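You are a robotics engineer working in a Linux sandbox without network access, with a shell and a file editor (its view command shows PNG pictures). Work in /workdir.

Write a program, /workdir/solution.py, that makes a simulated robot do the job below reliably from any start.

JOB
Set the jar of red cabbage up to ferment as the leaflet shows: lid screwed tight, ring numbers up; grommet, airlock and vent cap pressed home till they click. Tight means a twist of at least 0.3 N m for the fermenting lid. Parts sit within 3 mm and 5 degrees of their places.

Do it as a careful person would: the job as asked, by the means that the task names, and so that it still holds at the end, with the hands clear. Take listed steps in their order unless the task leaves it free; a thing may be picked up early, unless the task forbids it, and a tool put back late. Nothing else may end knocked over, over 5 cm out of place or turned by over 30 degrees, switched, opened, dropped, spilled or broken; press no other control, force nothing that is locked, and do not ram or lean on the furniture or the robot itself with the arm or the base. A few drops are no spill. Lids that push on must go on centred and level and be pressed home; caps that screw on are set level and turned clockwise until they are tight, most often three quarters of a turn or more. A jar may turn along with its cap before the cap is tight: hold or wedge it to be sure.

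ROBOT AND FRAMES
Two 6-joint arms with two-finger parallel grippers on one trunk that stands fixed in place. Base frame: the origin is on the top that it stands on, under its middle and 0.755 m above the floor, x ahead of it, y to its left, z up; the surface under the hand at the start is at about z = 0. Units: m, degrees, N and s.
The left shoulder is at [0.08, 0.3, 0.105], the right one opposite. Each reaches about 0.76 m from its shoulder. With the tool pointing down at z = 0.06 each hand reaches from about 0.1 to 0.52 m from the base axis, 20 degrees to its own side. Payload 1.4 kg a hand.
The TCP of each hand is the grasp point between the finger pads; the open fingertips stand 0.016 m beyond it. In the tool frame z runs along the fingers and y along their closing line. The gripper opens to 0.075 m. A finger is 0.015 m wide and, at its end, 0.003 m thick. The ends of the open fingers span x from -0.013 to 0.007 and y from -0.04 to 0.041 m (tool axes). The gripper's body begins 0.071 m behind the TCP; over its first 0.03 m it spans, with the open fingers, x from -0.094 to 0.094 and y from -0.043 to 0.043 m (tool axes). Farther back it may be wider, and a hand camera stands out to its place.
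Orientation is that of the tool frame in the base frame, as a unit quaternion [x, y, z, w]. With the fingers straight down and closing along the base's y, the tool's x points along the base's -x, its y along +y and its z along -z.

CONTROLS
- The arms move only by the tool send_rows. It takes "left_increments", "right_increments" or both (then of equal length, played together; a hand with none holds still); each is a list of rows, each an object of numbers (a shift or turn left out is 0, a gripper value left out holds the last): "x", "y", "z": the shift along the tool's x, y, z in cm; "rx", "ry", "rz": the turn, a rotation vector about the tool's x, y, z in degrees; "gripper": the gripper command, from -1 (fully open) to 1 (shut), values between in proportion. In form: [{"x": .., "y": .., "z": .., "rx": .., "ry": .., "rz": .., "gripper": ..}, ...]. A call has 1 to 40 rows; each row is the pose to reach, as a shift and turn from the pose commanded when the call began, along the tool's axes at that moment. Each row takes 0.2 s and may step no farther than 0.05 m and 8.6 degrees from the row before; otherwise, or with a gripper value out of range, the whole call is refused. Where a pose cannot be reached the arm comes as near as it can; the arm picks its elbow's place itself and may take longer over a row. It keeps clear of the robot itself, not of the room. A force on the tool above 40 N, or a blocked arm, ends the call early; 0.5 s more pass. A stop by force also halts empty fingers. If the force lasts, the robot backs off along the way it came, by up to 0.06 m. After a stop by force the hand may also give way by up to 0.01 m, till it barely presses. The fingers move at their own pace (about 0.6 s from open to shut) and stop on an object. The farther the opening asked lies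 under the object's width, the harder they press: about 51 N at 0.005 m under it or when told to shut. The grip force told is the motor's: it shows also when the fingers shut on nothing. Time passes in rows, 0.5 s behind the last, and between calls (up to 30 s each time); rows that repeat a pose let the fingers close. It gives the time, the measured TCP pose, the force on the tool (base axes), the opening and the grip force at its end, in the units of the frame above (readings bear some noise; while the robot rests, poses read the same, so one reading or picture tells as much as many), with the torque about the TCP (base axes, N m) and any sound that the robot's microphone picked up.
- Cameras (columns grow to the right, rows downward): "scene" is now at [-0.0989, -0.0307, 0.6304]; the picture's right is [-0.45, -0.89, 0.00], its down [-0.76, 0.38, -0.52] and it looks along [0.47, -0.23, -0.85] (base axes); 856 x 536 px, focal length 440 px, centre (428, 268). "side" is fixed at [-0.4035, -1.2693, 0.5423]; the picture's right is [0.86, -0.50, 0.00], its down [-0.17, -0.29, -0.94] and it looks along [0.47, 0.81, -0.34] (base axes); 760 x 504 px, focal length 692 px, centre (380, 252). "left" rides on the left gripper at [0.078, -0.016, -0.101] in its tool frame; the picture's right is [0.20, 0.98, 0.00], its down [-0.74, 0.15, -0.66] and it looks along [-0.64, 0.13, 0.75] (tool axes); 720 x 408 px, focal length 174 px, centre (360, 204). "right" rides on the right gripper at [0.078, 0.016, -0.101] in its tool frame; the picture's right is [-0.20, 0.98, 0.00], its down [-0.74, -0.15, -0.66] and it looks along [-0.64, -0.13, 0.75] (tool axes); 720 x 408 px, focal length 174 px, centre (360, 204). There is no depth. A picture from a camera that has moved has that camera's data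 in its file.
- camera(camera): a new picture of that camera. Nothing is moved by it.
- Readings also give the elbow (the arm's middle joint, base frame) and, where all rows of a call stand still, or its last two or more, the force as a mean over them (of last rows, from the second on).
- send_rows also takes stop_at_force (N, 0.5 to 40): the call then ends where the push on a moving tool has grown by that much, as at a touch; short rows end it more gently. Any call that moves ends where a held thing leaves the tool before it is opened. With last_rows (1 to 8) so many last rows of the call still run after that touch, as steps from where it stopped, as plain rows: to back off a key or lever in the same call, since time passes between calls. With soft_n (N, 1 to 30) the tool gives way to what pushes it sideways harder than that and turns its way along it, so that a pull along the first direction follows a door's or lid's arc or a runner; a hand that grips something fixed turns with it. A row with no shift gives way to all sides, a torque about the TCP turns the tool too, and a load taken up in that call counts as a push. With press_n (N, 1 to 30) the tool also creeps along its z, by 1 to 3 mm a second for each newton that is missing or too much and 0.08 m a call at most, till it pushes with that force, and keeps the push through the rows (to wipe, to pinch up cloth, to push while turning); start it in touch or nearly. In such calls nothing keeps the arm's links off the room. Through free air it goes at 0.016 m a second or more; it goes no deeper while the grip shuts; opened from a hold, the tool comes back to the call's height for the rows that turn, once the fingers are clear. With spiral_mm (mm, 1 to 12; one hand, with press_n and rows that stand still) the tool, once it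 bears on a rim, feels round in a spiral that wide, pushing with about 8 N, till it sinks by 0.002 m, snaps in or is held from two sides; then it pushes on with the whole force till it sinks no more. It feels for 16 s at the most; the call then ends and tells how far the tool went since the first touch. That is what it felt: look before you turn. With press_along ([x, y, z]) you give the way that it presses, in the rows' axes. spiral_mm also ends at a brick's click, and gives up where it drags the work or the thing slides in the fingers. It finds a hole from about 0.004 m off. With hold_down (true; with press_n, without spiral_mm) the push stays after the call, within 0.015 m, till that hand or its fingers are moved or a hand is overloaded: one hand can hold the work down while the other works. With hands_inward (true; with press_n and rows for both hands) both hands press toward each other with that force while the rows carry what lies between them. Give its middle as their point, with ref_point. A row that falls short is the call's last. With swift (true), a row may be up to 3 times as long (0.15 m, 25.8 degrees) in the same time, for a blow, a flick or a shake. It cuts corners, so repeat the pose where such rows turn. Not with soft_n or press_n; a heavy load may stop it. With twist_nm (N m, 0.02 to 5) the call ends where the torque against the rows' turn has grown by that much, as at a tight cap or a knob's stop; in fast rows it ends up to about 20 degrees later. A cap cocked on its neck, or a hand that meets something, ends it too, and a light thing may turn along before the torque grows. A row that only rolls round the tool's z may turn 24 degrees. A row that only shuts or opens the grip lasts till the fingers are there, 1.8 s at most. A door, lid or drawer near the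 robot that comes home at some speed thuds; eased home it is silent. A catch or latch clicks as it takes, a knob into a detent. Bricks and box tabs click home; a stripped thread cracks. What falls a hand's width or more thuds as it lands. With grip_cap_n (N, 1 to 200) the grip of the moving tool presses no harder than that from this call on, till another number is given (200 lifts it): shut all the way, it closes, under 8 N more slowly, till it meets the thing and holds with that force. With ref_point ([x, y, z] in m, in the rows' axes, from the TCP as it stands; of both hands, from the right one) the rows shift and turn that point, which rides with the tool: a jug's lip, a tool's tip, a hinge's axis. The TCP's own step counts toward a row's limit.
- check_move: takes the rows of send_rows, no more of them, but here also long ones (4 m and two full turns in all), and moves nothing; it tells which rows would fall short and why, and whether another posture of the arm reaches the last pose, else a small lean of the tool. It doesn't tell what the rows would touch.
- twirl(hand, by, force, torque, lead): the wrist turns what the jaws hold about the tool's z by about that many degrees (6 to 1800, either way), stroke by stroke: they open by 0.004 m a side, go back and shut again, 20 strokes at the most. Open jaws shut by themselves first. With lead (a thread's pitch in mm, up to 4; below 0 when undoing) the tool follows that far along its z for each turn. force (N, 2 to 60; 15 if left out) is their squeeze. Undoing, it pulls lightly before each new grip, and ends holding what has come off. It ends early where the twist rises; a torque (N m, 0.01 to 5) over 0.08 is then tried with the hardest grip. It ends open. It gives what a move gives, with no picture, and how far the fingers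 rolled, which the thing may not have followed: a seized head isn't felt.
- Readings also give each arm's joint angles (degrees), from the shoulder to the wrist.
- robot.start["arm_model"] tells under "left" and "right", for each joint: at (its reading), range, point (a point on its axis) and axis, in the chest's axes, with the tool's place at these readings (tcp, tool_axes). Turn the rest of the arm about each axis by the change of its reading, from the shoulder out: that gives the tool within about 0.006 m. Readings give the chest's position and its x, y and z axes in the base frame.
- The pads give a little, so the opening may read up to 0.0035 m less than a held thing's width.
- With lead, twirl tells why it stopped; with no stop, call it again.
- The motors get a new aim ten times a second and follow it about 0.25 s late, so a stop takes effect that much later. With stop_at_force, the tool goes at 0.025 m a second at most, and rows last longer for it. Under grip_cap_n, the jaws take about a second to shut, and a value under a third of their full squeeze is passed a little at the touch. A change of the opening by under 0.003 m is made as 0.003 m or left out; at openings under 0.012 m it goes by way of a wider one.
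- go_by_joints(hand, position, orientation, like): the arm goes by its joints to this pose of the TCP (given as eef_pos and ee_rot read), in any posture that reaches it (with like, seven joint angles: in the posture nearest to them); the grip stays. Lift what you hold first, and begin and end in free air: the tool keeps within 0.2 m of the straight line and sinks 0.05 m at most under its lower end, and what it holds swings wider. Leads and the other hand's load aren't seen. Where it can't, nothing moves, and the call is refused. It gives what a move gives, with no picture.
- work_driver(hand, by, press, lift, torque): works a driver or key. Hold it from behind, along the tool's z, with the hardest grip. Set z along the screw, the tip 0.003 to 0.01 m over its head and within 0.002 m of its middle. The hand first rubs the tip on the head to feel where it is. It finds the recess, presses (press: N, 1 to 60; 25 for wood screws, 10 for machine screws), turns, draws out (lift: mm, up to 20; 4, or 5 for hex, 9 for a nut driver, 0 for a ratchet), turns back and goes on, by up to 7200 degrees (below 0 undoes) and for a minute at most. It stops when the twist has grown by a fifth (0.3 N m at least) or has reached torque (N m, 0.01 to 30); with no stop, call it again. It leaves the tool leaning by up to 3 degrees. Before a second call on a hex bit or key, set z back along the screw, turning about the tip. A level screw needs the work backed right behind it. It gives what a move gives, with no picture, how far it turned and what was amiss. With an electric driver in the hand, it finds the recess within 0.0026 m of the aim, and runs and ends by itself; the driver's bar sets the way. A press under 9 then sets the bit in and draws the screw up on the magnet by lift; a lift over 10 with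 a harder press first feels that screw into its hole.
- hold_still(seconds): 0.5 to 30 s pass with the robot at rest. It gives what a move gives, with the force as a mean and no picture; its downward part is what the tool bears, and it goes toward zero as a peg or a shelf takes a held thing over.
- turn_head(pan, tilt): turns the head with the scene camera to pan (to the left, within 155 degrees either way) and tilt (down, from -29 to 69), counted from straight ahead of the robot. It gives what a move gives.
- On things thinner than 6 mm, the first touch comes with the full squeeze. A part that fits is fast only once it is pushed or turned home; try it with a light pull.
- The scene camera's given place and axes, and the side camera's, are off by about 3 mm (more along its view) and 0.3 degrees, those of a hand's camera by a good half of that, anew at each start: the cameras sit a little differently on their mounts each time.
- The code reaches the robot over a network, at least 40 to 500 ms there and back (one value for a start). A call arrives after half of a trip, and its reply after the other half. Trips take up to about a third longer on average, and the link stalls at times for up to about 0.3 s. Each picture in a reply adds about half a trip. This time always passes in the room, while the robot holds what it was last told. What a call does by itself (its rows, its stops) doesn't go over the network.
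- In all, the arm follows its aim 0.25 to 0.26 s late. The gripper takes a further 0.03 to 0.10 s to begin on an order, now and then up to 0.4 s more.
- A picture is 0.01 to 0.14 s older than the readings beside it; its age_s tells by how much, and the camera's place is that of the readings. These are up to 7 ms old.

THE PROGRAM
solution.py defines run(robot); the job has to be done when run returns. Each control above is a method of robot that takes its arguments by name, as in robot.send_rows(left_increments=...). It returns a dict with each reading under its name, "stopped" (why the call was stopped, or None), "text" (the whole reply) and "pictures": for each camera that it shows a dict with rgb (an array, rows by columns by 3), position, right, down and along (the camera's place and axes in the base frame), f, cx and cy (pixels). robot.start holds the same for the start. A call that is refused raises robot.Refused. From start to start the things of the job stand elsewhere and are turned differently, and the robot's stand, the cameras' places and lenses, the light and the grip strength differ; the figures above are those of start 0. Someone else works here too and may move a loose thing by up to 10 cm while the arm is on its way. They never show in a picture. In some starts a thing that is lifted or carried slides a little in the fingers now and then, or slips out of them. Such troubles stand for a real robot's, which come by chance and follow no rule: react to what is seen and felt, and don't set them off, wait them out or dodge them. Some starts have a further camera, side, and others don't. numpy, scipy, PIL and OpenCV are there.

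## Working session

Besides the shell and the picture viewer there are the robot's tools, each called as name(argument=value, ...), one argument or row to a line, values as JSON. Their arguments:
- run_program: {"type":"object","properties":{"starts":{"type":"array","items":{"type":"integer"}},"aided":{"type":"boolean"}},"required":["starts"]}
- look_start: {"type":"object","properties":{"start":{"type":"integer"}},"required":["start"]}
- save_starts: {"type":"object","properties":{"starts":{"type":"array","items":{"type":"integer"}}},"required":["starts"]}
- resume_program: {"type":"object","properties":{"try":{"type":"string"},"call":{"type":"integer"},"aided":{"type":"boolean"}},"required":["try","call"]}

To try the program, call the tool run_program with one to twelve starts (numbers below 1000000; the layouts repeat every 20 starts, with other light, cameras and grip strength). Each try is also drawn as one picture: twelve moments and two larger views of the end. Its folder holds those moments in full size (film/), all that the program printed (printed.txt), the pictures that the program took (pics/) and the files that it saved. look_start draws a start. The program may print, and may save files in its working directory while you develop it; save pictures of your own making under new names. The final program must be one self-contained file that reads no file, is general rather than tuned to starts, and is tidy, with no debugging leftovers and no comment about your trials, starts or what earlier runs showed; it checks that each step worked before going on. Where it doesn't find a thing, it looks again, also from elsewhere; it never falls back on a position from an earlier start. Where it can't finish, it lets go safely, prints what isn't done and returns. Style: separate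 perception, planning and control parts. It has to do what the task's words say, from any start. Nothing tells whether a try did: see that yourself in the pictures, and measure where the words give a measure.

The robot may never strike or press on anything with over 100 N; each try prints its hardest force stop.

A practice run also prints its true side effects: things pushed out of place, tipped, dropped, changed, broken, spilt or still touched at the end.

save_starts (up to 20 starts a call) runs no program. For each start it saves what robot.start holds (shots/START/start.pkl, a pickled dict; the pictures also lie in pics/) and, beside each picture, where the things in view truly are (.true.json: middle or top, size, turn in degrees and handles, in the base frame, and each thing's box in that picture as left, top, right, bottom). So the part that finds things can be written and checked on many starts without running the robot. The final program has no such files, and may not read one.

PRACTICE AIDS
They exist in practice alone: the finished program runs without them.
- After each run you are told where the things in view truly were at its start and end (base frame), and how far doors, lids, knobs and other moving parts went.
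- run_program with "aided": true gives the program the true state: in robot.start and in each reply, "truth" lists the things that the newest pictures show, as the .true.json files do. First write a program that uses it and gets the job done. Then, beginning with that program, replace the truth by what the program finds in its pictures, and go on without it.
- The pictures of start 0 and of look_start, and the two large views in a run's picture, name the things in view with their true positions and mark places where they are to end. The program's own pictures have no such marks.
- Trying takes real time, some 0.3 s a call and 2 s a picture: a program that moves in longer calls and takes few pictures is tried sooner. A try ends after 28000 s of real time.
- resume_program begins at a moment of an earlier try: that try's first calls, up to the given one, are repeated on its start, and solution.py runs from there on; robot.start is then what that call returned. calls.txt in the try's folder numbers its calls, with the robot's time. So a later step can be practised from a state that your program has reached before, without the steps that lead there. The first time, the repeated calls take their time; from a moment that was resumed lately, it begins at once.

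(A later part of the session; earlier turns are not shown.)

```bash
cd /workdir && cat src/p6_control.py; sed -n 1,300p src/p7_job.py
```

```text
# ======================================================================================
# Control
# ======================================================================================

FRICTION = np.array([0.25, 0.45, 0.55, 0.37, 0.42, 0.25]) * DEG
SCATTER = np.array([0.13, 0.16, 0.25, 0.16, 0.11, 0.13]) * DEG
ROWS_PER_CALL = 40


class Trouble(Exception):
    """A step did not go as planned."""


class Interrupted(Trouble):
    """The robot ended a move early."""


class Hand:
    """Moves one arm. Its joints are soft and stick, so each is aimed ahead of where it is to go by
    a lead that is learnt on the way, and forces are made by aiming the joints farther still."""

    def __init__(self, rig, side, arm):
        self.rig, self.side, self.arm = rig, side, arm
        self.aim, self.lost = self.q, True
        self.bias, self.way, self.load = np.zeros((3, 6))
        self.part = self.hold = self.width = None

    def reading(self, name):
        return self.rig.readings[f"{self.side}_{name}"]

    @property
    def q(self):
        return self.arm.joints_for(pose(self.reading("eef_pos"), Rotation.from_quat(self.reading("ee_rot")).as_matrix()))

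    @property
    def opening(self):
        return self.reading("grip_width")

    @property
    def model(self):
        return self.rig.sight.models[self.side]

    @property
    def tool(self):
        return self.model.tool(self.q)

    @property
    def body(self):
        return Body(self.model, self.opening, self.part and Solid(self.part.shape, self.hold))

    def twist(self, point):
        """The torque about the vertical through a point, anticlockwise, that acts on the hand."""
        return (self.reading("moment") + np.cross(self.tool[:3, 3] - point, self.reading("wrist_force")))[2]

    def jump(self, q):
        """Goes to a posture by the robot's own planner, which makes the aim exactly known."""
        T = self.arm.forward(q)
        self.rig.call("go_by_joints", hand=self.side, position=T[:3, 3].tolist(),
                      orientation=Rotation.from_matrix(T[:3, :3]).as_quat().tolist())
        self.way = np.sign(q - self.aim) * (np.abs(q - self.aim) > 3 * FRICTION)
        self.aim, self.lost = q, False

    def send(self, aims, gripper=None, **options):
        """Plays joint aims as rows."""
        aims = np.clip(aims, self.arm.low + 0.2 * DEG, self.arm.high - 0.2 * DEG)
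        for first in range(0, len(aims), ROWS_PER_CALL):
            part = aims[first:first + ROWS_PER_CALL]
            steps = inverse(self.arm.forward(self.aim)) @ self.arm.forward(part)
            values = np.c_[steps[:, :3, 3] * 100, spin_vector(steps[:, :3, :3]) / DEG]
            rows = [dict(zip(("x", "y", "z", "rx", "ry", "rz"), row)) for row in values.tolist()]
            if gripper is not None:
                rows = [dict(row, gripper=gripper) for row in rows]
            reply = self.rig.call("send_rows", **{f"{self.side}_increments": rows}, **options)
            self.aim = part[-1]
            why = reply["stopped"] or next((key for key in reply if "approached as far" in key), None)
            if why:
                self.aim, self.way, self.load, self.lost = self.q + self.bias, np.zeros(6), np.zeros(6), True
                raise Interrupted(why)

    def follow(self, path, loads=0.0, since=None, rest=1):
        """Passes through the postures of a path, one a row, with extra joint torques if given."""
        loads = np.broadcast_to(loads, path.shape)
        bearing = self.model.torques(path, np.zeros(3), UP * (self.part.weight if self.part else 0))
        aims = []
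        for step, q, load in zip(np.diff(path, axis=0, prepend=[self.q if since is None else since]), path, loads + bearing):
            self.way = np.clip(self.way + step / (0.02 * DEG), -1, 1)
            aims.append(q + self.bias + FRICTION * self.way + load / STIFFNESS)
        self.load = loads[-1]
        self.send(np.array(aims + aims[-1:] * rest))

    def travel(self, nodes, stride=30 * MM):
        """Goes through free air from posture to posture and learns the joints' leads from where they end."""
        self.follow(np.concatenate([paced(self.arm, a, b, stride) for a, b in zip(nodes, nodes[1:])]))
        self.bias += 0.35 * np.clip(nodes[-1] - self.q, -DEG, DEG) * (np.abs(self.way) > 0.99)

    def joints_for(self, T):
        q = self.model.joints_for(T)
        if np.min(self.arm.margin(q)) < 0.5 * DEG:
            raise Trouble("a pose is out of the arm's reach")
        return q

    def glide(self, T, stride=10 * MM):
        """Takes the tool to a pose along a straight line."""
        self.follow(self.joints_for(straight(self.tool, T, stride)))

    def settle(self, q, measure, tolerance, tries=6):
        """Corrects the posture till its error, as the rows of the measure weigh it, is within the
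        tolerance. Every move scatters, so only the joints that help most are moved."""
        for _ in range(tries):
            now = self.q
            error = measure @ (q - now)
            if norm(error) < tolerance:
                return True
            options = []
            for chosen in np.transpose(grid(*[(False, True)] * 6))[1:]:
                step = np.zeros(6)
                rates, damping = measure[:, chosen], (0.012 ** 2) * np.eye(chosen.sum())
                step[chosen] = np.linalg.solve(rates.T @ rates + damping, rates.T @ error)
                cost = error @ (error - measure @ step) + ((measure * SCATTER * chosen) ** 2).sum()
                options.append((cost if self.arm.margin(now + step) > DEG else np.inf, step))
            step = min(options, key=lambda option: option[0])[1]
            self.shift(step)
            self.bias += 0.25 * np.clip(now + step - self.q, -DEG, DEG) * (step != 0)
        return norm(measure @ (q - self.q)) < tolerance

    def shift(self, step, rows=1):
        """Turns some joints a little and leaves the others at ease where they stick."""
        self.way = np.sign(step)
        self.follow(self.q + np.linspace(0, step, rows + int(np.abs(step).sum() / (3 * DEG)) + 1)[1:], rest=0)

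    def reach(self, T, weights, tolerance):
        """Settles the tool at a pose; the weights are for its errors along its own axes."""
        q = self.joints_for(T)
        rates = self.arm.jacobian(self.model.chain(q), T[:3, 3])
        return self.settle(q, np.r_[(T[:3, :3] * weights).T @ rates[:3], 0.02 * rates[3:]], tolerance, 4)

    def press(self, q, point, force):
        """Pushes from a posture with a force at a point of the tool frame; the force changes gradually."""
        load = self.model.torques(q, point, force)
        change = difference(*self.arm.forward(np.array([q + load / STIFFNESS, self.aim])))
        rows = int(max(norm(change[:3]) / (12 * MM), norm(change[3:]) / (3 * DEG))) + 2
        shares = np.arange(1, rows + 1)[:, None] / rows
        before = self.aim - self.bias - FRICTION * self.way - self.load / STIFFNESS
        self.way = np.zeros(6)
        self.follow(before + shares * (q - before), self.load + shares * (load - self.load), before)

    def ease(self):
        """Takes all force off, where the arm stands."""
        q = self.q + self.bias
        self.way, self.load = np.zeros((2, 6))
        self.send(paced(self.arm, self.aim, q, 20 * MM))

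    def grip(self, opening, force=200):
        """Moves the fingers to an opening; they stop on what is between them with at most that force."""
        command = float(np.clip(1 - 2 * opening / FULL_OPENING, -1, 1))
        self.send(np.array([self.aim] * 3), command, grip_cap_n=force)

    def spread(self, opening):
        """Sets empty fingers to an opening, unless they have it."""
        if abs(self.opening - opening) > 1.5 * MM:
            self.grip(opening)


class Rig:
    """The robot: its latest readings, its two hands and its cameras."""

    def __init__(self, robot):
        self.robot, self.readings, self.clicks = robot, robot.start, 0
        chest = np.round(robot.start["chest position"], 3)
        arms = {side: Arm(robot.start["arm_model"][side], chest) for side in SIDES}
        self.sight = Sight(arms, robot.start["pictures"])
        self.hands = {side: Hand(self, side, arms[side]) for side in SIDES}

    def other(self, hand):
        return next(other for other in self.hands.values() if other is not hand)

    def call(self, control, **arguments):
        try:
            reply = getattr(self.robot, control)(**arguments)
        except self.robot.Refused as refusal:
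            raise Trouble(f"{control} was refused: {refusal}")
        if "clock" in reply:
            self.readings = reply
        self.clicks += any(word in str(reply.get("heard")) for word in ("snap", "click"))
        return reply

    def picture(self, camera):
        return self.call("camera", camera=camera)["pictures"][camera]

    def look(self, camera, things=(), picture=None):
        return self.sight.view(camera, picture or self.picture(camera),
                               {side: hand.q for side, hand in self.hands.items()},
                               {side: hand.opening for side, hand in self.hands.items()}, things)


# ======================================================================================
# The job
# ======================================================================================

FIRST_POSTURE = (0, 0.3, 0.2, 20)
SURVEY = ((25, 0.4, 0.26, 35, 30, -20), (55, 0.22, 0.2, 15, -20), (0, 0.25, 0.2, 16))
SECOND_SURVEY = ((-25, 0.36, 0.24, 32), (5, 0.42, 0.22, 32), (38, 0.42, 0.27, 40, -25, 20), (80, 0.17, 0.22, 18),
                 (25, 0.2, 0.22, 18, 30), (-60, 0.2, 0.22, 18))
HEAD_TURNS = ((0, 60), (-25, 58), (25, 58), (0, 45))
SURE, PLAUSIBLE = 0.55, 0.4
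FIRM, LOOSE = spread_of(0.3 * MM, 0.25 * DEG), spread_of(2 * MM, 3 * DEG)
IN_HAND = spread_of(np.array([2, 0.8, 2]) * MM, np.array([1.5, 3, 1.5]) * DEG)
UNTOUCHED = spread_of(0.7 * MM, 0.5 * DEG)
TIGHT, FREE_TWIST = 0.5, 0.15
ATTEMPTS = 7


class Missing(Trouble):
    """A part is not found from anywhere."""


class Room:
    """What is known of where the things are, and safe ways for the arms among them."""

    def __init__(self, rig):
        self.rig, self.rng = rig, np.random.default_rng(0)
        self.fixed = [BOARD, HOLDER, CABBAGE, JAR_WALL, *SOCKETS, *BACKDROP, HEAD_POST.moved(rig.sight.base)]
        self.loose, self.views = {}, []
        self.placed = {JAR: Sighting(JAR, home(JAR), FIRM)}

    def solids(self, *but):
        return [sighting.solid for part, sighting in (*self.loose.items(), *self.placed.items())
                if part not in (JAR, *but)]

    def obstacles(self, hand, *but):
        other = self.rig.other(hand)
        return self.fixed + self.solids(*but) + clearing(other.model, other.q, other.opening)

    def landmarks(self):
        """The placed parts that show from outside and stay where they are."""
        shown = (LID, RING, GROMMET, AIRLOCK) if LID in self.placed else (JAR,)
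        return [self.placed[part] for part in shown if part in self.placed]

    def look(self, camera, picture=None):
        held = [Solid(hand.part.shape, hand.tool @ hand.hold) for hand in self.rig.hands.values() if hand.part]
        return self.rig.look(camera, self.solids() + held, picture)

    def try_move(self, hand, q):
        """Takes an arm to a posture, round whatever is in the way. Tells whether there was a way."""
        if hand.lost:
            hand.jump(hand.q)
        nodes = route(hand.body, hand.q, q, self.obstacles(hand), self.rng)
        if nodes is not None:
            hand.travel(nodes, (24 if hand.part else 32) * MM)
        return nodes is not None

    def move(self, hand, q):
        if not self.try_move(hand, q):
            raise Trouble(f"the {hand.side} arm finds no free way")

    def park(self, hand):
        q = standing(hand.model, hand.side, *PARKED)
        if np.abs(hand.q - q).max() > 5 * DEG:
            self.move(hand, q)

    def withdraw(self, hand):
        """Draws a hand away from whatever it is close to."""
        body, obstacles = hand.body, self.obstacles(hand)
        if body.gaps(hand.q, obstacles).min() < 12 * MM:
            tool = way_out(body, hand.tool, 40 * MM, obstacles)
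            if tool is not None:
                hand.glide(tool)

    def take(self, hand, part, hold, width):
        """Shuts the fingers on a part."""
        hand.grip(0, STEP_OF[part].squeeze)
        say("  closed %.1f force %.1f" % (hand.opening / MM, hand.reading("grasp_force")))  # DEV
        if not -(10 if part is GROMMET else 5) * MM < hand.opening - width < 3 * MM:
            hand.grip(width + 12 * MM)
            raise Trouble(f"the fingers did not close on the {part.name}")
        hand.part, hand.hold, hand.width = part, hold, width
        del self.loose[part]

    def release(self, hand, frame=np.eye(4)):
        """Lets go of a part and notes where that leaves it; the frame takes the world to how the hand sees it."""
        if hand.load.any():
            hand.ease()
        self.loose[hand.part] = Sighting(hand.part, inverse(frame) @ hand.tool @ hand.hold, LOOSE)
        hand.part = None
        hand.grip(hand.width + 10 * MM)

    def set_down(self, hand):
        """Puts a held part on a free spot of the board."""
        step = STEP_OF[hand.part]
        way = plan_setting_down(self.rig.sight.models, step, Grasp(hand.side, hand.hold, hand.width),
                                home(step.base), self.fixed + self.solids())
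        if way is None:
            raise Trouble(f"there is no spot for the {step.part.name}")
        say("  setting down at", (way.tool @ way.hold)[:3, 3] / MM, (way.tool @ way.hold)[:3, 2], "cost %.1f" % way.cost)  # DEV
        self.park(self.rig.other(hand))
        self.move(hand, hand.joints_for(backed(way.tool, HOVER)))
        hand.glide(backed(way.tool, 15 * MM), 15 * MM)
        self.look(hand.side)
        hand.glide(backed(way.tool, -2 * MM), 4 * MM)
        self.release(hand)
        hand.glide(backed(way.tool, HOVER), 15 * MM)
        self.views = []

    def watch(self, hand, points, line, elevation, hiding=(), keep_clear=()):
        """Brings a hand's camera to where it sees some points well. Tells whether there was such a place."""
        postures = vantages(hand.model, self.rig.sight.lenses[hand.side], points, line, elevation,
                            [HOLDER, CABBAGE, *hiding], [*self.obstacles(hand), *keep_clear], self.rng)
        return any(self.try_move(hand, q) for q in postures[:5])

    def tour(self, postures):
        """Looks over the table from both hands and from the head."""
        for hand in self.rig.hands.values():
            self.park(self.rig.other(hand))
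            for posture in postures:
                q = standing(hand.model, hand.side, *posture)
                free = hand.arm.margin(q) > 2 * DEG and hand.body.gaps(q, self.obstacles(hand)).min() > TRAVEL_GAP
                if free and self.try_move(hand, q):
                    self.views.append(self.look(hand.side))
            self.park(hand)
            self.views.append(self.look(hand.side))
        self.views.append(self.look("scene"))

    def survey(self, start_pictures):
        self.views = [self.look(camera, start_pictures[camera]) for camera in ("scene", *SIDES)]
        for hand in self.rig.hands.values():
            hand.jump(standing(hand.model, hand.side, *FIRST_POSTURE))
        self.tour(SURVEY)
        for part in PARTS:
            self.spot(part, self.views)

    def spot(self, part, views):
        """Searches the views for a part and notes where it is. Tells how sure that is."""
        self.loose.pop(part, None)
        sighting = search(part, views, self.solids() + SOCKETS)
        say("spot", part.name, sighting and tell(sighting))  # DEV
        if sighting is None or sighting.quality < PLAUSIBLE or sighting.match < 0.3:
            return 0.0
        self.loose[part] = sighting
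        return sighting.quality

    def close_views(self, points, line=None, elevation=45 * DEG):
        """Views of some points from close by, one from each hand that gets there."""
        views = []
        for hand in self.rig.hands.values():
            self.park(self.rig.other(hand))
            if self.watch(hand, points, line, elevation):
                views.append(self.look(hand.side))
        return views

    def look_closer(self, part):
        """Finds a part anew, with the help of close views of where it is taken to be."""
        views = self.close_views(self.loose[part].solid.corners)
        self.views += views
        self.spot(part, views + [self.look("scene")])

    def find(self, part):
        """Where a loose part is; looks for it again, from ever more places, if that isn't known."""
        if part not in self.loose:
            self.views = []
            for postures in (SURVEY, SECOND_SURVEY):
                self.tour(postures)
                if self.spot(part, self.views) > SURE:
                    break
        if part not in self.loose:
            raise Missing(f"the {part.name} is nowhere to be seen")
        return self.loose[part]

    def engaged(self, step, T):
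        return step.engaged(self.placed[step.base].T, T)

    def empty_hands(self):
        """Makes both hands let go safely, whatever they were about, and parks them."""
        for hand in sorted(self.rig.hands.values(), key=lambda hand: hand.part is None):
            if hand.load.any():
                hand.ease()
            if hand.part:
                hand.grip(0, STEP_OF[hand.part].squeeze)
                if hand.opening < 4 * MM:
                    say("  LOST", hand.part.name)  # DEV
                    hand.part = None
                elif self.engaged(STEP_OF[hand.part], hand.tool @ hand.hold):
                    self.release(hand)
            self.withdraw(hand)
            if hand.part:
                self.set_down(hand)
            self.park(hand)


class Pick:
    """Takes hold of a loose part, so that it can be put in its place."""

    def __init__(self, room, step, shunned):
        self.room, self.step, self.part, self.shunned = room, step, step.part, shunned
        self.views = []

    def plan(self):
        """Gives a grasp, and whether the part can go straight to its place with it."""
        room, step = self.room, self.step
        for planner in (plan_transfer, plan_transfer, plan_shifting):
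            grasp = planner(room.rig.sight.models, step, rested(room.find(self.part)).T, room.placed[step.base].T,
                            room.fixed + room.solids(self.part), self.shunned)
            if grasp:
                say("grasp", planner.__name__, grasp.side, "lean %.0f cost %.1f" % (np.arctan2(-grasp.hold[0, 2], -grasp.hold[2, 2]) / DEG, grasp.cost))  # DEV
                return grasp, planner is plan_transfer
            if not self.views:
                room.look_closer(self.part)
                self.views = sharpest(room.views, room.find(self.part).place, 2)
        del room.loose[self.part]
        raise Trouble(f"no hand can take the {self.part.name}")

    def check(self, hand):
        """Looks at the part again. Gives its sighting, or None if it is not where it was."""
        room = self.room
        known, others = room.loose[self.part], room.solids(self.part)
        view = room.look(hand.side)
        earlier = self.views[-2:] or (room.views and sharpest(room.views, known.place, 2, others))
        sighting = look_over(known, view, earlier, others)
        note("look", [sighting])  # DEV
        if sighting.quality > PLAUSIBLE and norm(sighting.place - known.place) < 8 * MM:
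            room.loose[self.part] = sighting
            self.views.append(view)
            return sighting
        self.views, room.views = [], [view, room.look("scene")]
        room.spot(self.part, room.views)
        return None

    def approach(self, hand, grasp):
        """Brings open fingers round the part. Gives its pose as the hand sees it, or None if it has moved."""
        room = self.room
        room.park(room.rig.other(hand))
        hand.spread(grasp.opening)
        room.move(hand, hand.joints_for(backed(grasp.tool, HOVER)))
        sighting = self.check(hand)
        if sighting is None:
            return None
        better = best_grasp(hand.side, hand.model, grasp.hold, grasp.width, sighting.solid,
                            room.obstacles(hand, self.part))
        if not np.isfinite(better.cost):
            return None
        hand.spread(better.opening)
        tool = tool_for(sighting.seen, grasp.hold, better.tool)
        if angle_between(tool[:3, Y], grasp.tool[:3, Y]) > 12 * DEG:
            room.move(hand, hand.joints_for(backed(better.tool, HOVER)))
        top = sighting.solid.corners[:, Z].max() - apply(better.tool, FINGERTIP)[:, Z].min()
        hand.glide(backed(tool, top + 8 * MM), 15 * MM)
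        for last in (False, True):
            sighting = self.check(hand)
            if sighting is None:
                hand.glide(backed(tool, HOVER), 15 * MM)
                return None
            tool = tool_for(sighting.seen, grasp.hold, tool)
            if last:
                hand.reach(tool, (0.7, 0.6, 1.0), 0.9 * MM)
            else:
                hand.glide(backed(tool, 1 * MM))
            say("  at grasp", in_tool(hand.tool, tool))  # DEV
        return sighting.seen

    def run(self):
        """Gives the hand that holds the part: lifted, unless it sits on its base already."""
        room = self.room
        for _ in range(7):
            grasp, direct = self.plan()
            hand = room.rig.hands[grasp.side]
            self.shunned.append(grasp)
            seen = self.approach(hand, grasp)
            if seen is None:
                self.shunned.pop()
                continue
            engaged, hold = room.engaged(self.step, room.loose[self.part].T), inverse(hand.tool) @ seen
            room.take(hand, self.part, pinched(hold) if grasp.width == self.step.width else hold, grasp.width)
            if not (direct and engaged):
                hand.glide(backed(hand.tool, HOVER - 10 * MM), 12 * MM)
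            if direct:
                return hand
            room.set_down(hand)
            self.views = []
        raise Trouble(f"the {self.part.name} could not be approached")


class Work:
    """A hand at work on a part on the jar, while the other hand's camera watches from the side."""

    def __init__(self, room, step, hand):
        self.room, self.step, self.hand, self.part = room, step, hand, step.part
        self.watcher, self.frame, self.like = "scene", np.eye(4), hand.tool

    @property
    def base_pose(self):
        """The pose of what the part goes on, as this hand sees it."""
        return self.frame @ self.room.placed[self.step.base].T

    @property
```

```bash
cd /workdir && sed -n 300,720p src/p7_job.py
```

```text
    @property
    def axis(self):
        return self.base_pose[:3, Z]

    @property
    def foot(self):
        """The middle of the part's lower end in the tool frame."""
        return apply(self.hand.hold, [(0, 0, -self.part.shape.height / 2)])[0]

    @property
    def offset(self):
        return self.step.offset(self.base_pose, self.hand.tool @ self.hand.hold)

    def tool_at(self, height):
        return tool_for(self.step.goal(self.base_pose, height), self.hand.hold, self.like)

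    def post_watcher(self):
        """Brings the free hand's camera to the side of the work; failing that, the head has to watch."""
        room, step, hand = self.room, self.step, self.hand
        tools = np.array([self.tool_at(h) for h in (step.entry, deepest(step, hand.hold), step.entry + 30 * MM)])
        postures = [q for q in hand.model.joints_for(tools) if hand.arm.margin(q) > 0] + [hand.q]
        radius = min(self.part.shape.radius, step.base.shape.radius)
        height, around = grid(np.array([-30, 0, 0, 25]) * MM - self.part.shape.height / 2, TURNS[::9])
        points = apply(step.goal(self.base_pose, step.entry), Shape.revolve(np.c_[radius + 0 * height, height], around))
        line = unit(np.cross(UP, (tools[0] @ hand.model.lens())[:3, 3]))
        watcher = room.rig.other(hand)
        posted = room.watch(watcher, points, line, 22 * DEG, hand.model.blocks(postures[0], hand.opening),
                            [block for q in postures for block in clearing(hand.model, q, hand.opening)])
        self.watcher = watcher.side if posted else "scene"
        say("  watcher", self.watcher)  # DEV

    def gauge(self, guess):
        """Measures the part, and the plate if that is its base, against the jar from both cameras."""
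        room = self.room
        views, marks = [room.look(self.hand.side), room.look(self.watcher)], room.landmarks()
        aiming = self.step.base is PLATE and not room.engaged(self.step, inverse(self.frame) @ guess.T)
        if aiming:
            marks.append(room.placed[PLATE])
        sighting, *marks = gauge(guess, marks, views, room.solids(self.part, *[mark.part for mark in marks]))
        note("measure" if guess.held else "inspect", [sighting, *marks], guess.T if guess.held else None)  # DEV
        self.frame = sighting.seen @ inverse(sighting.T)
        if aiming:
            room.placed[PLATE] = Sighting(PLATE, marks[-1].T, room.placed[PLATE].cov)
        return sighting

    def locate(self):
        """Measures the part where it has been left."""
        room = self.room
        sighting = room.loose[self.part] = self.gauge(Sighting(self.part, room.loose[self.part].T, LOOSE))
        sunk = sunk_float(sighting.views) if self.part is FLOAT else None
        if sunk is not None:
            return Sighting(FLOAT, sunk, FIRM)
        if sighting.quality < 0.3:
            del room.loose[self.part]
            raise Trouble(f"the {self.part.name} is not where it was left")
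        return sighting

    def poise(self, tool, tolerance):
        """Settles the part's foot where it would be with the tool at a pose; its height matters less."""
        hand = self.hand
        q = hand.joints_for(tool)
        rates = hand.arm.jacobian(hand.model.chain(q), apply(tool, [self.foot])[0])
        measure = np.r_[np.diag([1, 1, 0.4]) @ rates[:3], 0.015 * rates[3:5]]
        hand.settle(q, measure, tolerance, 4)
        say("  poised", measure @ (q - hand.q) / MM)  # DEV

    def stroke(self, tools, forces):
        """Takes the tool through some poses, bearing with a force at the part's foot in each."""
        hand = self.hand
        shares = np.arange(1, 4 * len(tools) + 1) / 4
        ends = np.r_[[hand.q], hand.joints_for(np.array(tools))]
        path, forces = (np.transpose([np.interp(shares, np.arange(len(ends)), column) for column in table.T])
                        for table in (ends, np.r_[[np.zeros(3)], forces]))
        hand.follow(path, hand.model.torques(path, self.foot, forces))

    def push(self, force):
        """Presses the part along its base's axis."""
        hand = self.hand
        hand.press(hand.joints_for(self.tool_at(self.offset[Z])), self.foot, -force * self.axis)
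        say("  pushed %.0f" % force, self.offset / MM, hand.reading("wrist_force"), "open %.1f" % (hand.opening / MM), truly(self.part))  # DEV

    def click(self):
        """Pushes ever harder till the part clicks."""
        rig, clicks = self.room.rig, self.room.rig.clicks
        for force in np.arange(7, strength(self.hand.model, self.hand.tool, self.foot) + 0.1, 3):
            self.push(force)
            if rig.clicks > clicks:
                break
        self.push(4)


class Pressing(Work):
    """Presses home, with the fingertips on its top, a part that sits on its base."""

    def __init__(self, room, step, shunned):
        top = along_axis(room.loose[step.part].place * UP, UP)
        plan = plan_pressing(room.rig.sight.models, step, top, room.fixed + room.solids(step.part, step.base), shunned)
        if plan is None:
            raise Trouble(f"the {step.part.name} cannot be pressed")
        say("pressing", plan.side, "lean %.0f cost %.1f" % (np.arctan2(-plan.hold[0, 2], -plan.hold[2, 2]) / DEG, plan.cost))  # DEV
        super().__init__(room, step, room.rig.hands[plan.side])
        self.hand.hold, self.like = plan.hold, plan.tool
        shunned.append(plan)

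    def run(self):
        room, hand, step = self.room, self.hand, self.step
        room.park(room.rig.other(hand))
        hand.spread(step.crown)
        room.move(hand, hand.joints_for(backed(self.like, 20 * MM)))
        self.post_watcher()
        hand.glide(backed(self.like, 7 * MM))
        sighting = self.locate()
        if not room.engaged(step, sighting.T):
            raise Trouble(f"the {self.part.name} does not sit right to be pressed")
        height = step.offset(self.base_pose, sighting.seen)[Z]
        hand.glide(self.tool_at(height + 3 * MM))
        self.poise(self.tool_at(height + 3 * MM), 0.8 * MM)
        self.stroke([self.tool_at(height), self.tool_at(height - 2 * MM)], np.outer((0, -4), self.axis))
        if step.finish == "click":
            self.click()
        hand.ease()
        hand.glide(backed(hand.tool, 18 * MM))
        hand.grip(40 * MM)


class Fitting(Work):
    """Brings a held part home and lets it go."""

    def __init__(self, room, step, hand):
        super().__init__(room, step, hand)
        self.slant = np.clip(2.5 * MM / abs(step.bore), 3 * DEG, 10 * DEG)

    @property
    def engaged(self):
        return self.step.engaged(self.base_pose, self.hand.tool @ self.hand.hold)

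    def measure(self):
        """Finds how the part lies in the hand and where its base is."""
        hand = self.hand
        untouched = self.step.finish == "drop" and self.engaged
        cov = in_axes_of(hand.tool) @ (UNTOUCHED if untouched else IN_HAND) @ in_axes_of(hand.tool).T
        held = self.gauge(Sighting(self.part, hand.tool @ (hand.hold if untouched else pinched(hand.hold)), cov, held=True))
        if held.quality < 0.25:
            raise Trouble(f"the {self.part.name} is not seen in the hand")
        hand.hold = inverse(hand.tool) @ held.seen
        say("  offset", self.offset / MM, "entry", self.step.entry / MM, "tilt %.1f" % (angle_between(held.axis, UP) / DEG))  # DEV

    def carry(self):
        """Brings the part over its base, anew if it turns out to have slid in the fingers."""
        room, step, hand = self.room, self.step, self.hand
        for _ in range(3):
            planned = hand.hold
            self.like, cost = best_placing(hand.model, step, planned, self.base_pose, room.fixed + room.solids())
            if not np.isfinite(cost):
                break
            above = hand.model.joints_for(np.array([self.tool_at(step.entry + gap * MM) for gap in (26, 20, 14)]))
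            room.park(room.rig.other(hand))
            room.move(hand, above[(hand.arm.margin(above) > 2 * DEG).argmax()])
            self.post_watcher()
            self.measure()
            if angle_between(planned[:3, Z], hand.hold[:3, Z]) < 7 * DEG:
                return
        raise Trouble(f"the {self.part.name} cannot be put in as it is held")

    def sides(self):
        """The sides toward which the arm can dip the part, best first."""
        hand, axis, tool = self.hand, self.axis, self.tool_at(self.step.entry)
        closing = unit(tool[:3, Y] - axis * (tool[:3, Y] @ axis))
        around = TURNS[::9]
        lows = np.outer(np.cos(around), closing) + np.outer(np.sin(around), np.cross(axis, closing))
        tools = np.array([[slanted(tool, self.foot, axis, low, self.slant, 0)] for low in lows])
        cost = Body(hand.model, hand.opening).cost(tools, self.room.obstacles(hand), -1 * MM) + 2 * np.abs(np.sin(around))
        return list(lows[np.argsort(cost)][:np.isfinite(cost).sum()])

    def try_straight(self):
        """Lowers the part as it is to sit."""
        step = self.step
        self.hand.glide(self.tool_at(step.entry + 4 * MM), 6 * MM)
        self.poise(self.tool_at(step.entry + 3 * MM), 1 * MM)
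        self.measure()
        self.poise(self.tool_at(step.entry + 3 * MM), min(0.35 * step.play, 0.7 * MM))
        force = 0 if step.finish == "drop" else 2
        self.stroke([self.tool_at(step.entry - depth * MM) for depth in (2, 8 - force)], np.outer((0, -force), self.axis))

    def try_slanted(self, low):
        """Dips one side of the part past the rim, draws it against the wall there and rights it."""
        step, dip = self.step, abs(self.step.bore) * np.sin(self.slant)
        aside = np.sign(step.bore) * (step.play + 1.5 * MM)

        def tool(height, slant, shift):
            return slanted(self.tool_at(step.entry + height), self.foot, self.axis, low, slant, shift)

        self.hand.glide(tool(dip + 3 * MM, self.slant, aside), 6 * MM)
        self.measure()
        self.poise(tool(dip + 2 * MM, self.slant, aside), 0.7 * MM)
        down, across = -self.axis, -np.sign(step.bore) * low
        self.stroke([tool(-1.5 * MM, self.slant, aside), tool(-2.5 * MM, self.slant, -aside),
                     tool(-4 * MM, 0.3 * self.slant, -0.5 * aside), tool(-6 * MM, 0, 0)],
                    [1.0 * down, 1.5 * down + 2 * across, 3 * down + 1.5 * across, 3 * down])

    def enter(self):
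        """Lowers the part till it overlaps its base; where it catches on the rim, lifts it and aims anew."""
        hand, step = self.hand, self.step
        sides = self.sides()[:4]
        for low in [None] * 2 * int(step.play > 1.5 * MM) + sides + [None] + sides:
            if low is None:
                self.try_straight()
            else:
                self.try_slanted(low)
            say("  lowered", low, self.offset / MM, hand.reading("wrist_force"))  # DEV
            self.measure()
            if self.engaged:
                return
            hand.ease()
            hand.glide(backed(hand.tool, max(step.entry - self.offset[Z], 0) + 6 * MM))
        raise Trouble(f"the {self.part.name} does not go in")

    def centre(self):
        """Lowers a part that nothing guides, again till it is in the middle. The weight takes the plate along."""
        hand, lowest = self.hand, deepest(self.step, self.hand.hold)
        if self.part is WEIGHT:
            self.room.placed[PLATE] = Sighting(PLATE, home(PLATE), LOOSE)
        for tolerance in np.array([2.5] if self.part is PLATE else [1.2, 1.4, 1.6, 1.8]) * MM:
            hand.glide(self.tool_at(lowest + 3 * MM), 5 * MM)
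            self.measure()
            self.poise(self.tool_at(lowest + 2 * MM), 0.5 * MM)
            self.stroke([self.tool_at(lowest - 1.5 * MM)], [-self.axis])
            self.measure()
            if norm(self.offset[:2]) < tolerance:
                break

    def aim_drop(self):
        """Holds a part that is to drop into its place as deep as the fingers can, and in the very middle."""
        lowest = deepest(self.step, self.hand.hold)
        for tolerance in np.array([0.6, 0.7, 0.8, 0.9, 1.1, 1.3]) * MM:
            self.poise(self.tool_at(lowest), 0.4 * MM)
            self.measure()
            middle = (inverse(self.base_pose) @ self.hand.tool @ self.hand.hold)[:2, 3]
            if norm(middle) < tolerance and norm(self.offset[:2]) < tolerance + 0.5 * MM:
                break

    def seat(self):
        """Takes a guided part down till it bears."""
        self.hand.glide(self.tool_at(max(self.step.seat - 2 * MM, self.offset[Z] - 15 * MM)), 5 * MM)
        self.push(3)
        self.push(5)
        self.measure()

    def strokes(self, sense):
        """Turns the lid on and on (clockwise for a sense of -1), gripping anew where the wrist can go no
        farther. After each move it yields how far that went and the twist against it, less that of free running."""
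        hand, room, twists = self.hand, self.room, [FREE_TWIST]

        def swung(tool, angles):
            return self.base_pose @ turn(Z, angles) @ inverse(self.base_pose) @ tool

        def free(direction):
            angles = direction * np.arange(0, 44) * 5 * DEG
            tools = np.stack([swung(self.tool_at(h), angles[1:]) for h in (self.step.seat, self.offset[Z])], 1)
            body, obstacles = Body(hand.model, hand.width + 10 * MM), room.obstacles(hand, LID)
            able = np.isfinite(body.cost(tools, obstacles, least_margin=3.5 * DEG))
            able[:2] |= able[2] & np.isfinite(body.cost(tools[:2], obstacles, -2 * MM, DEG))
            return angles[:np.logical_and.accumulate(able).sum() + 1]

        for _ in range(10):
            start = self.like = hand.tool
            before, gone, span, twist = hand.q, 0.0, abs(free(sense)[-1]), 0.0
            while gone < span - DEG:
                step = min(span - gone, (19.5 if twist < 0.08 else 5 if twist < 0.22 else 2) * DEG)
                path = []
                for angle in gone + np.linspace(0, step, int(step / (7 * DEG)) + 2)[1:]:
                    self.like = swung(start, sense * angle)
                    path.append(hand.joints_for(self.tool_at(self.offset[Z] - 0.3 * MM)))
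                hand.follow(np.array(path), hand.model.torques(np.array(path), self.foot, -4 * UP), before, 0)
                before, gone = path[-1], gone + step
                twists.append(-sense * hand.twist(self.base_pose[:3, 3]))
                twist = twists[-1] - np.clip(np.percentile(twists, 35), 0.05, 0.25)
                say("  turned %.0f lag %.1f twist %.2f net %.2f" % (gone / DEG, difference(hand.tool, self.like)[5] / DEG, twists[-1], twist), self.offset / MM, hand.reading("wrist_force"))  # DEV
                yield step, twist
            room.release(hand, self.frame)
            self.like = hand.tool
            tools = swung(self.tool_at(self.offset[Z]), free(-sense))
            hand.follow(hand.joints_for(tools))
            hand.reach(tools[-1], (1, 1, 1), 1.2 * MM)
            room.take(hand, LID, inverse(hand.tool) @ self.frame @ room.loose[LID].T, hand.width)
            self.measure()

    def screw(self, task):
        """Turns the lid till it is tight. If it binds early, it is cocked: then it is turned back and started anew."""
        self.room.park(self.room.rig.other(self.hand))
        self.watcher = "scene"
        for _ in range(3):
            before = 0.0
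            for step, twist in self.strokes(-1):
                task.turned += step
                if twist > TIGHT and before > TIGHT / 3:
                    break
                before = twist
            else:
                break
            if task.turned > 240 * DEG:
                task.tight = True
                return
            for step, _ in self.strokes(1):
                task.turned -= step
                if task.turned < -60 * DEG:
                    break
            task.turned = 0.0
        raise Trouble("the lid does not get tight")

    def run(self, task):
        if self.engaged:
            self.post_watcher()
            self.measure()
        else:
            self.carry()
            self.enter()
        if self.step.finish == "loose":
            self.centre()
        elif self.step.finish == "drop":
            self.aim_drop()
        else:
            self.seat()
        if self.step.finish == "screw":
            self.screw(task)
        if self.part is AIRLOCK:
            self.click()
        self.room.release(self.hand, self.frame)
        self.room.withdraw(self.hand)
        if self.step.finish == "screw":
            self.post_watcher()


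class Task:
    """One step of the leaflet. It is taken up from wherever its part is, till it is seen to be done."""

    def __init__(self, room, step):
        self.room, self.step, self.part = room, step, step.part
        self.first_clicks, self.turned, self.tight = room.rig.clicks, 0.0, False
        self.grasps, self.pressings = [], []

    @property
    def fast(self):
        """Whether the part has been made fast, as far as it has to be."""
        return {"click": self.room.rig.clicks > self.first_clicks, "screw": self.tight}.get(self.step.finish, True)

    def check_place(self, sighting, attempt):
        """Raises Trouble unless the part is seen in its place. One that has clicked or is tight can be nowhere else."""
        miss = sighting.place - home(self.part)[:3, 3]
        slack = 3 * MM if self.part in (WEIGHT, RING) else 4.5 * MM
        aside = min(slack, (1.8 + 0.3 * attempt) * MM) if self.part is WEIGHT else slack
        tilt = angle_between(sighting.axis, UP)
        say("  ended", miss / MM, "tilt %.1f" % (tilt / DEG), "fast", self.fast)  # DEV
        if norm(miss[:2]) > aside or abs(miss[Z]) > slack or tilt > max(4.5 * DEG, 0.6 * slack / self.part.shape.radius):
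            raise Trouble(f"the {self.part.name} is not in its place")

    def attempt(self, number):
        room, step = self.room, self.step
        work = None
        if not (step.finish in ("click", "set") and room.engaged(step, room.find(self.part).T)):
            work = Fitting(room, step, Pick(room, step, self.grasps).run())
            work.run(self)
        if work is None or not self.fast:
            work = Pressing(room, step, self.pressings)
            work.run()
        if not self.fast:
            raise Trouble(f"the {self.part.name} did not click")
        self.check_place(work.locate(), number)
        seen = room.loose.pop(self.part)
        room.placed[self.part] = (Sighting(PLATE, seen.T, spread_of(1.5 * MM, 1.5 * DEG)) if self.part is PLATE
                                  else Sighting(self.part, home(self.part), FIRM))

    def run(self):
        for number in range(ATTEMPTS):
            try:
                if number:
                    self.room.empty_hands()
                return self.attempt(number)
            except Trouble as trouble:
                say("TROUBLE", trouble, truly(self.part))  # DEV
                if number == ATTEMPTS - 1 or isinstance(trouble, Missing):
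                    raise


def prepare(robot):
    """Finds the board, if need be with the head turned, and then the parts."""
    rig = Rig(robot)
    pictures = dict(robot.start["pictures"])
    for pan, tilt in HEAD_TURNS:
        if rig.sight.anchor(pictures["scene"]):
            room = Room(rig)
            begin(room)  # DEV
            room.survey(pictures)
            return room
        rig.call("turn_head", pan=pan, tilt=tilt)
        pictures["scene"] = rig.picture("scene")
    raise Trouble("the board is nowhere to be seen")


def run(robot):
    room, to_do = None, list(LEAFLET)
    try:
        room = prepare(robot)
        to_do = [step for step in to_do if step.part not in room.placed]  # DEV
        while to_do:
            mark(to_do[0])  # DEV
            Task(room, to_do[0]).run()
            to_do.pop(0)
    except Trouble as trouble:
        print(f"Not done: {', '.join(step.part.name for step in to_do)} ({trouble})")
    try:
        if room:
            room.empty_hands()
    except Trouble as trouble:
        print(f"The hands are not clear: {trouble}")
    finish()  # DEV
```

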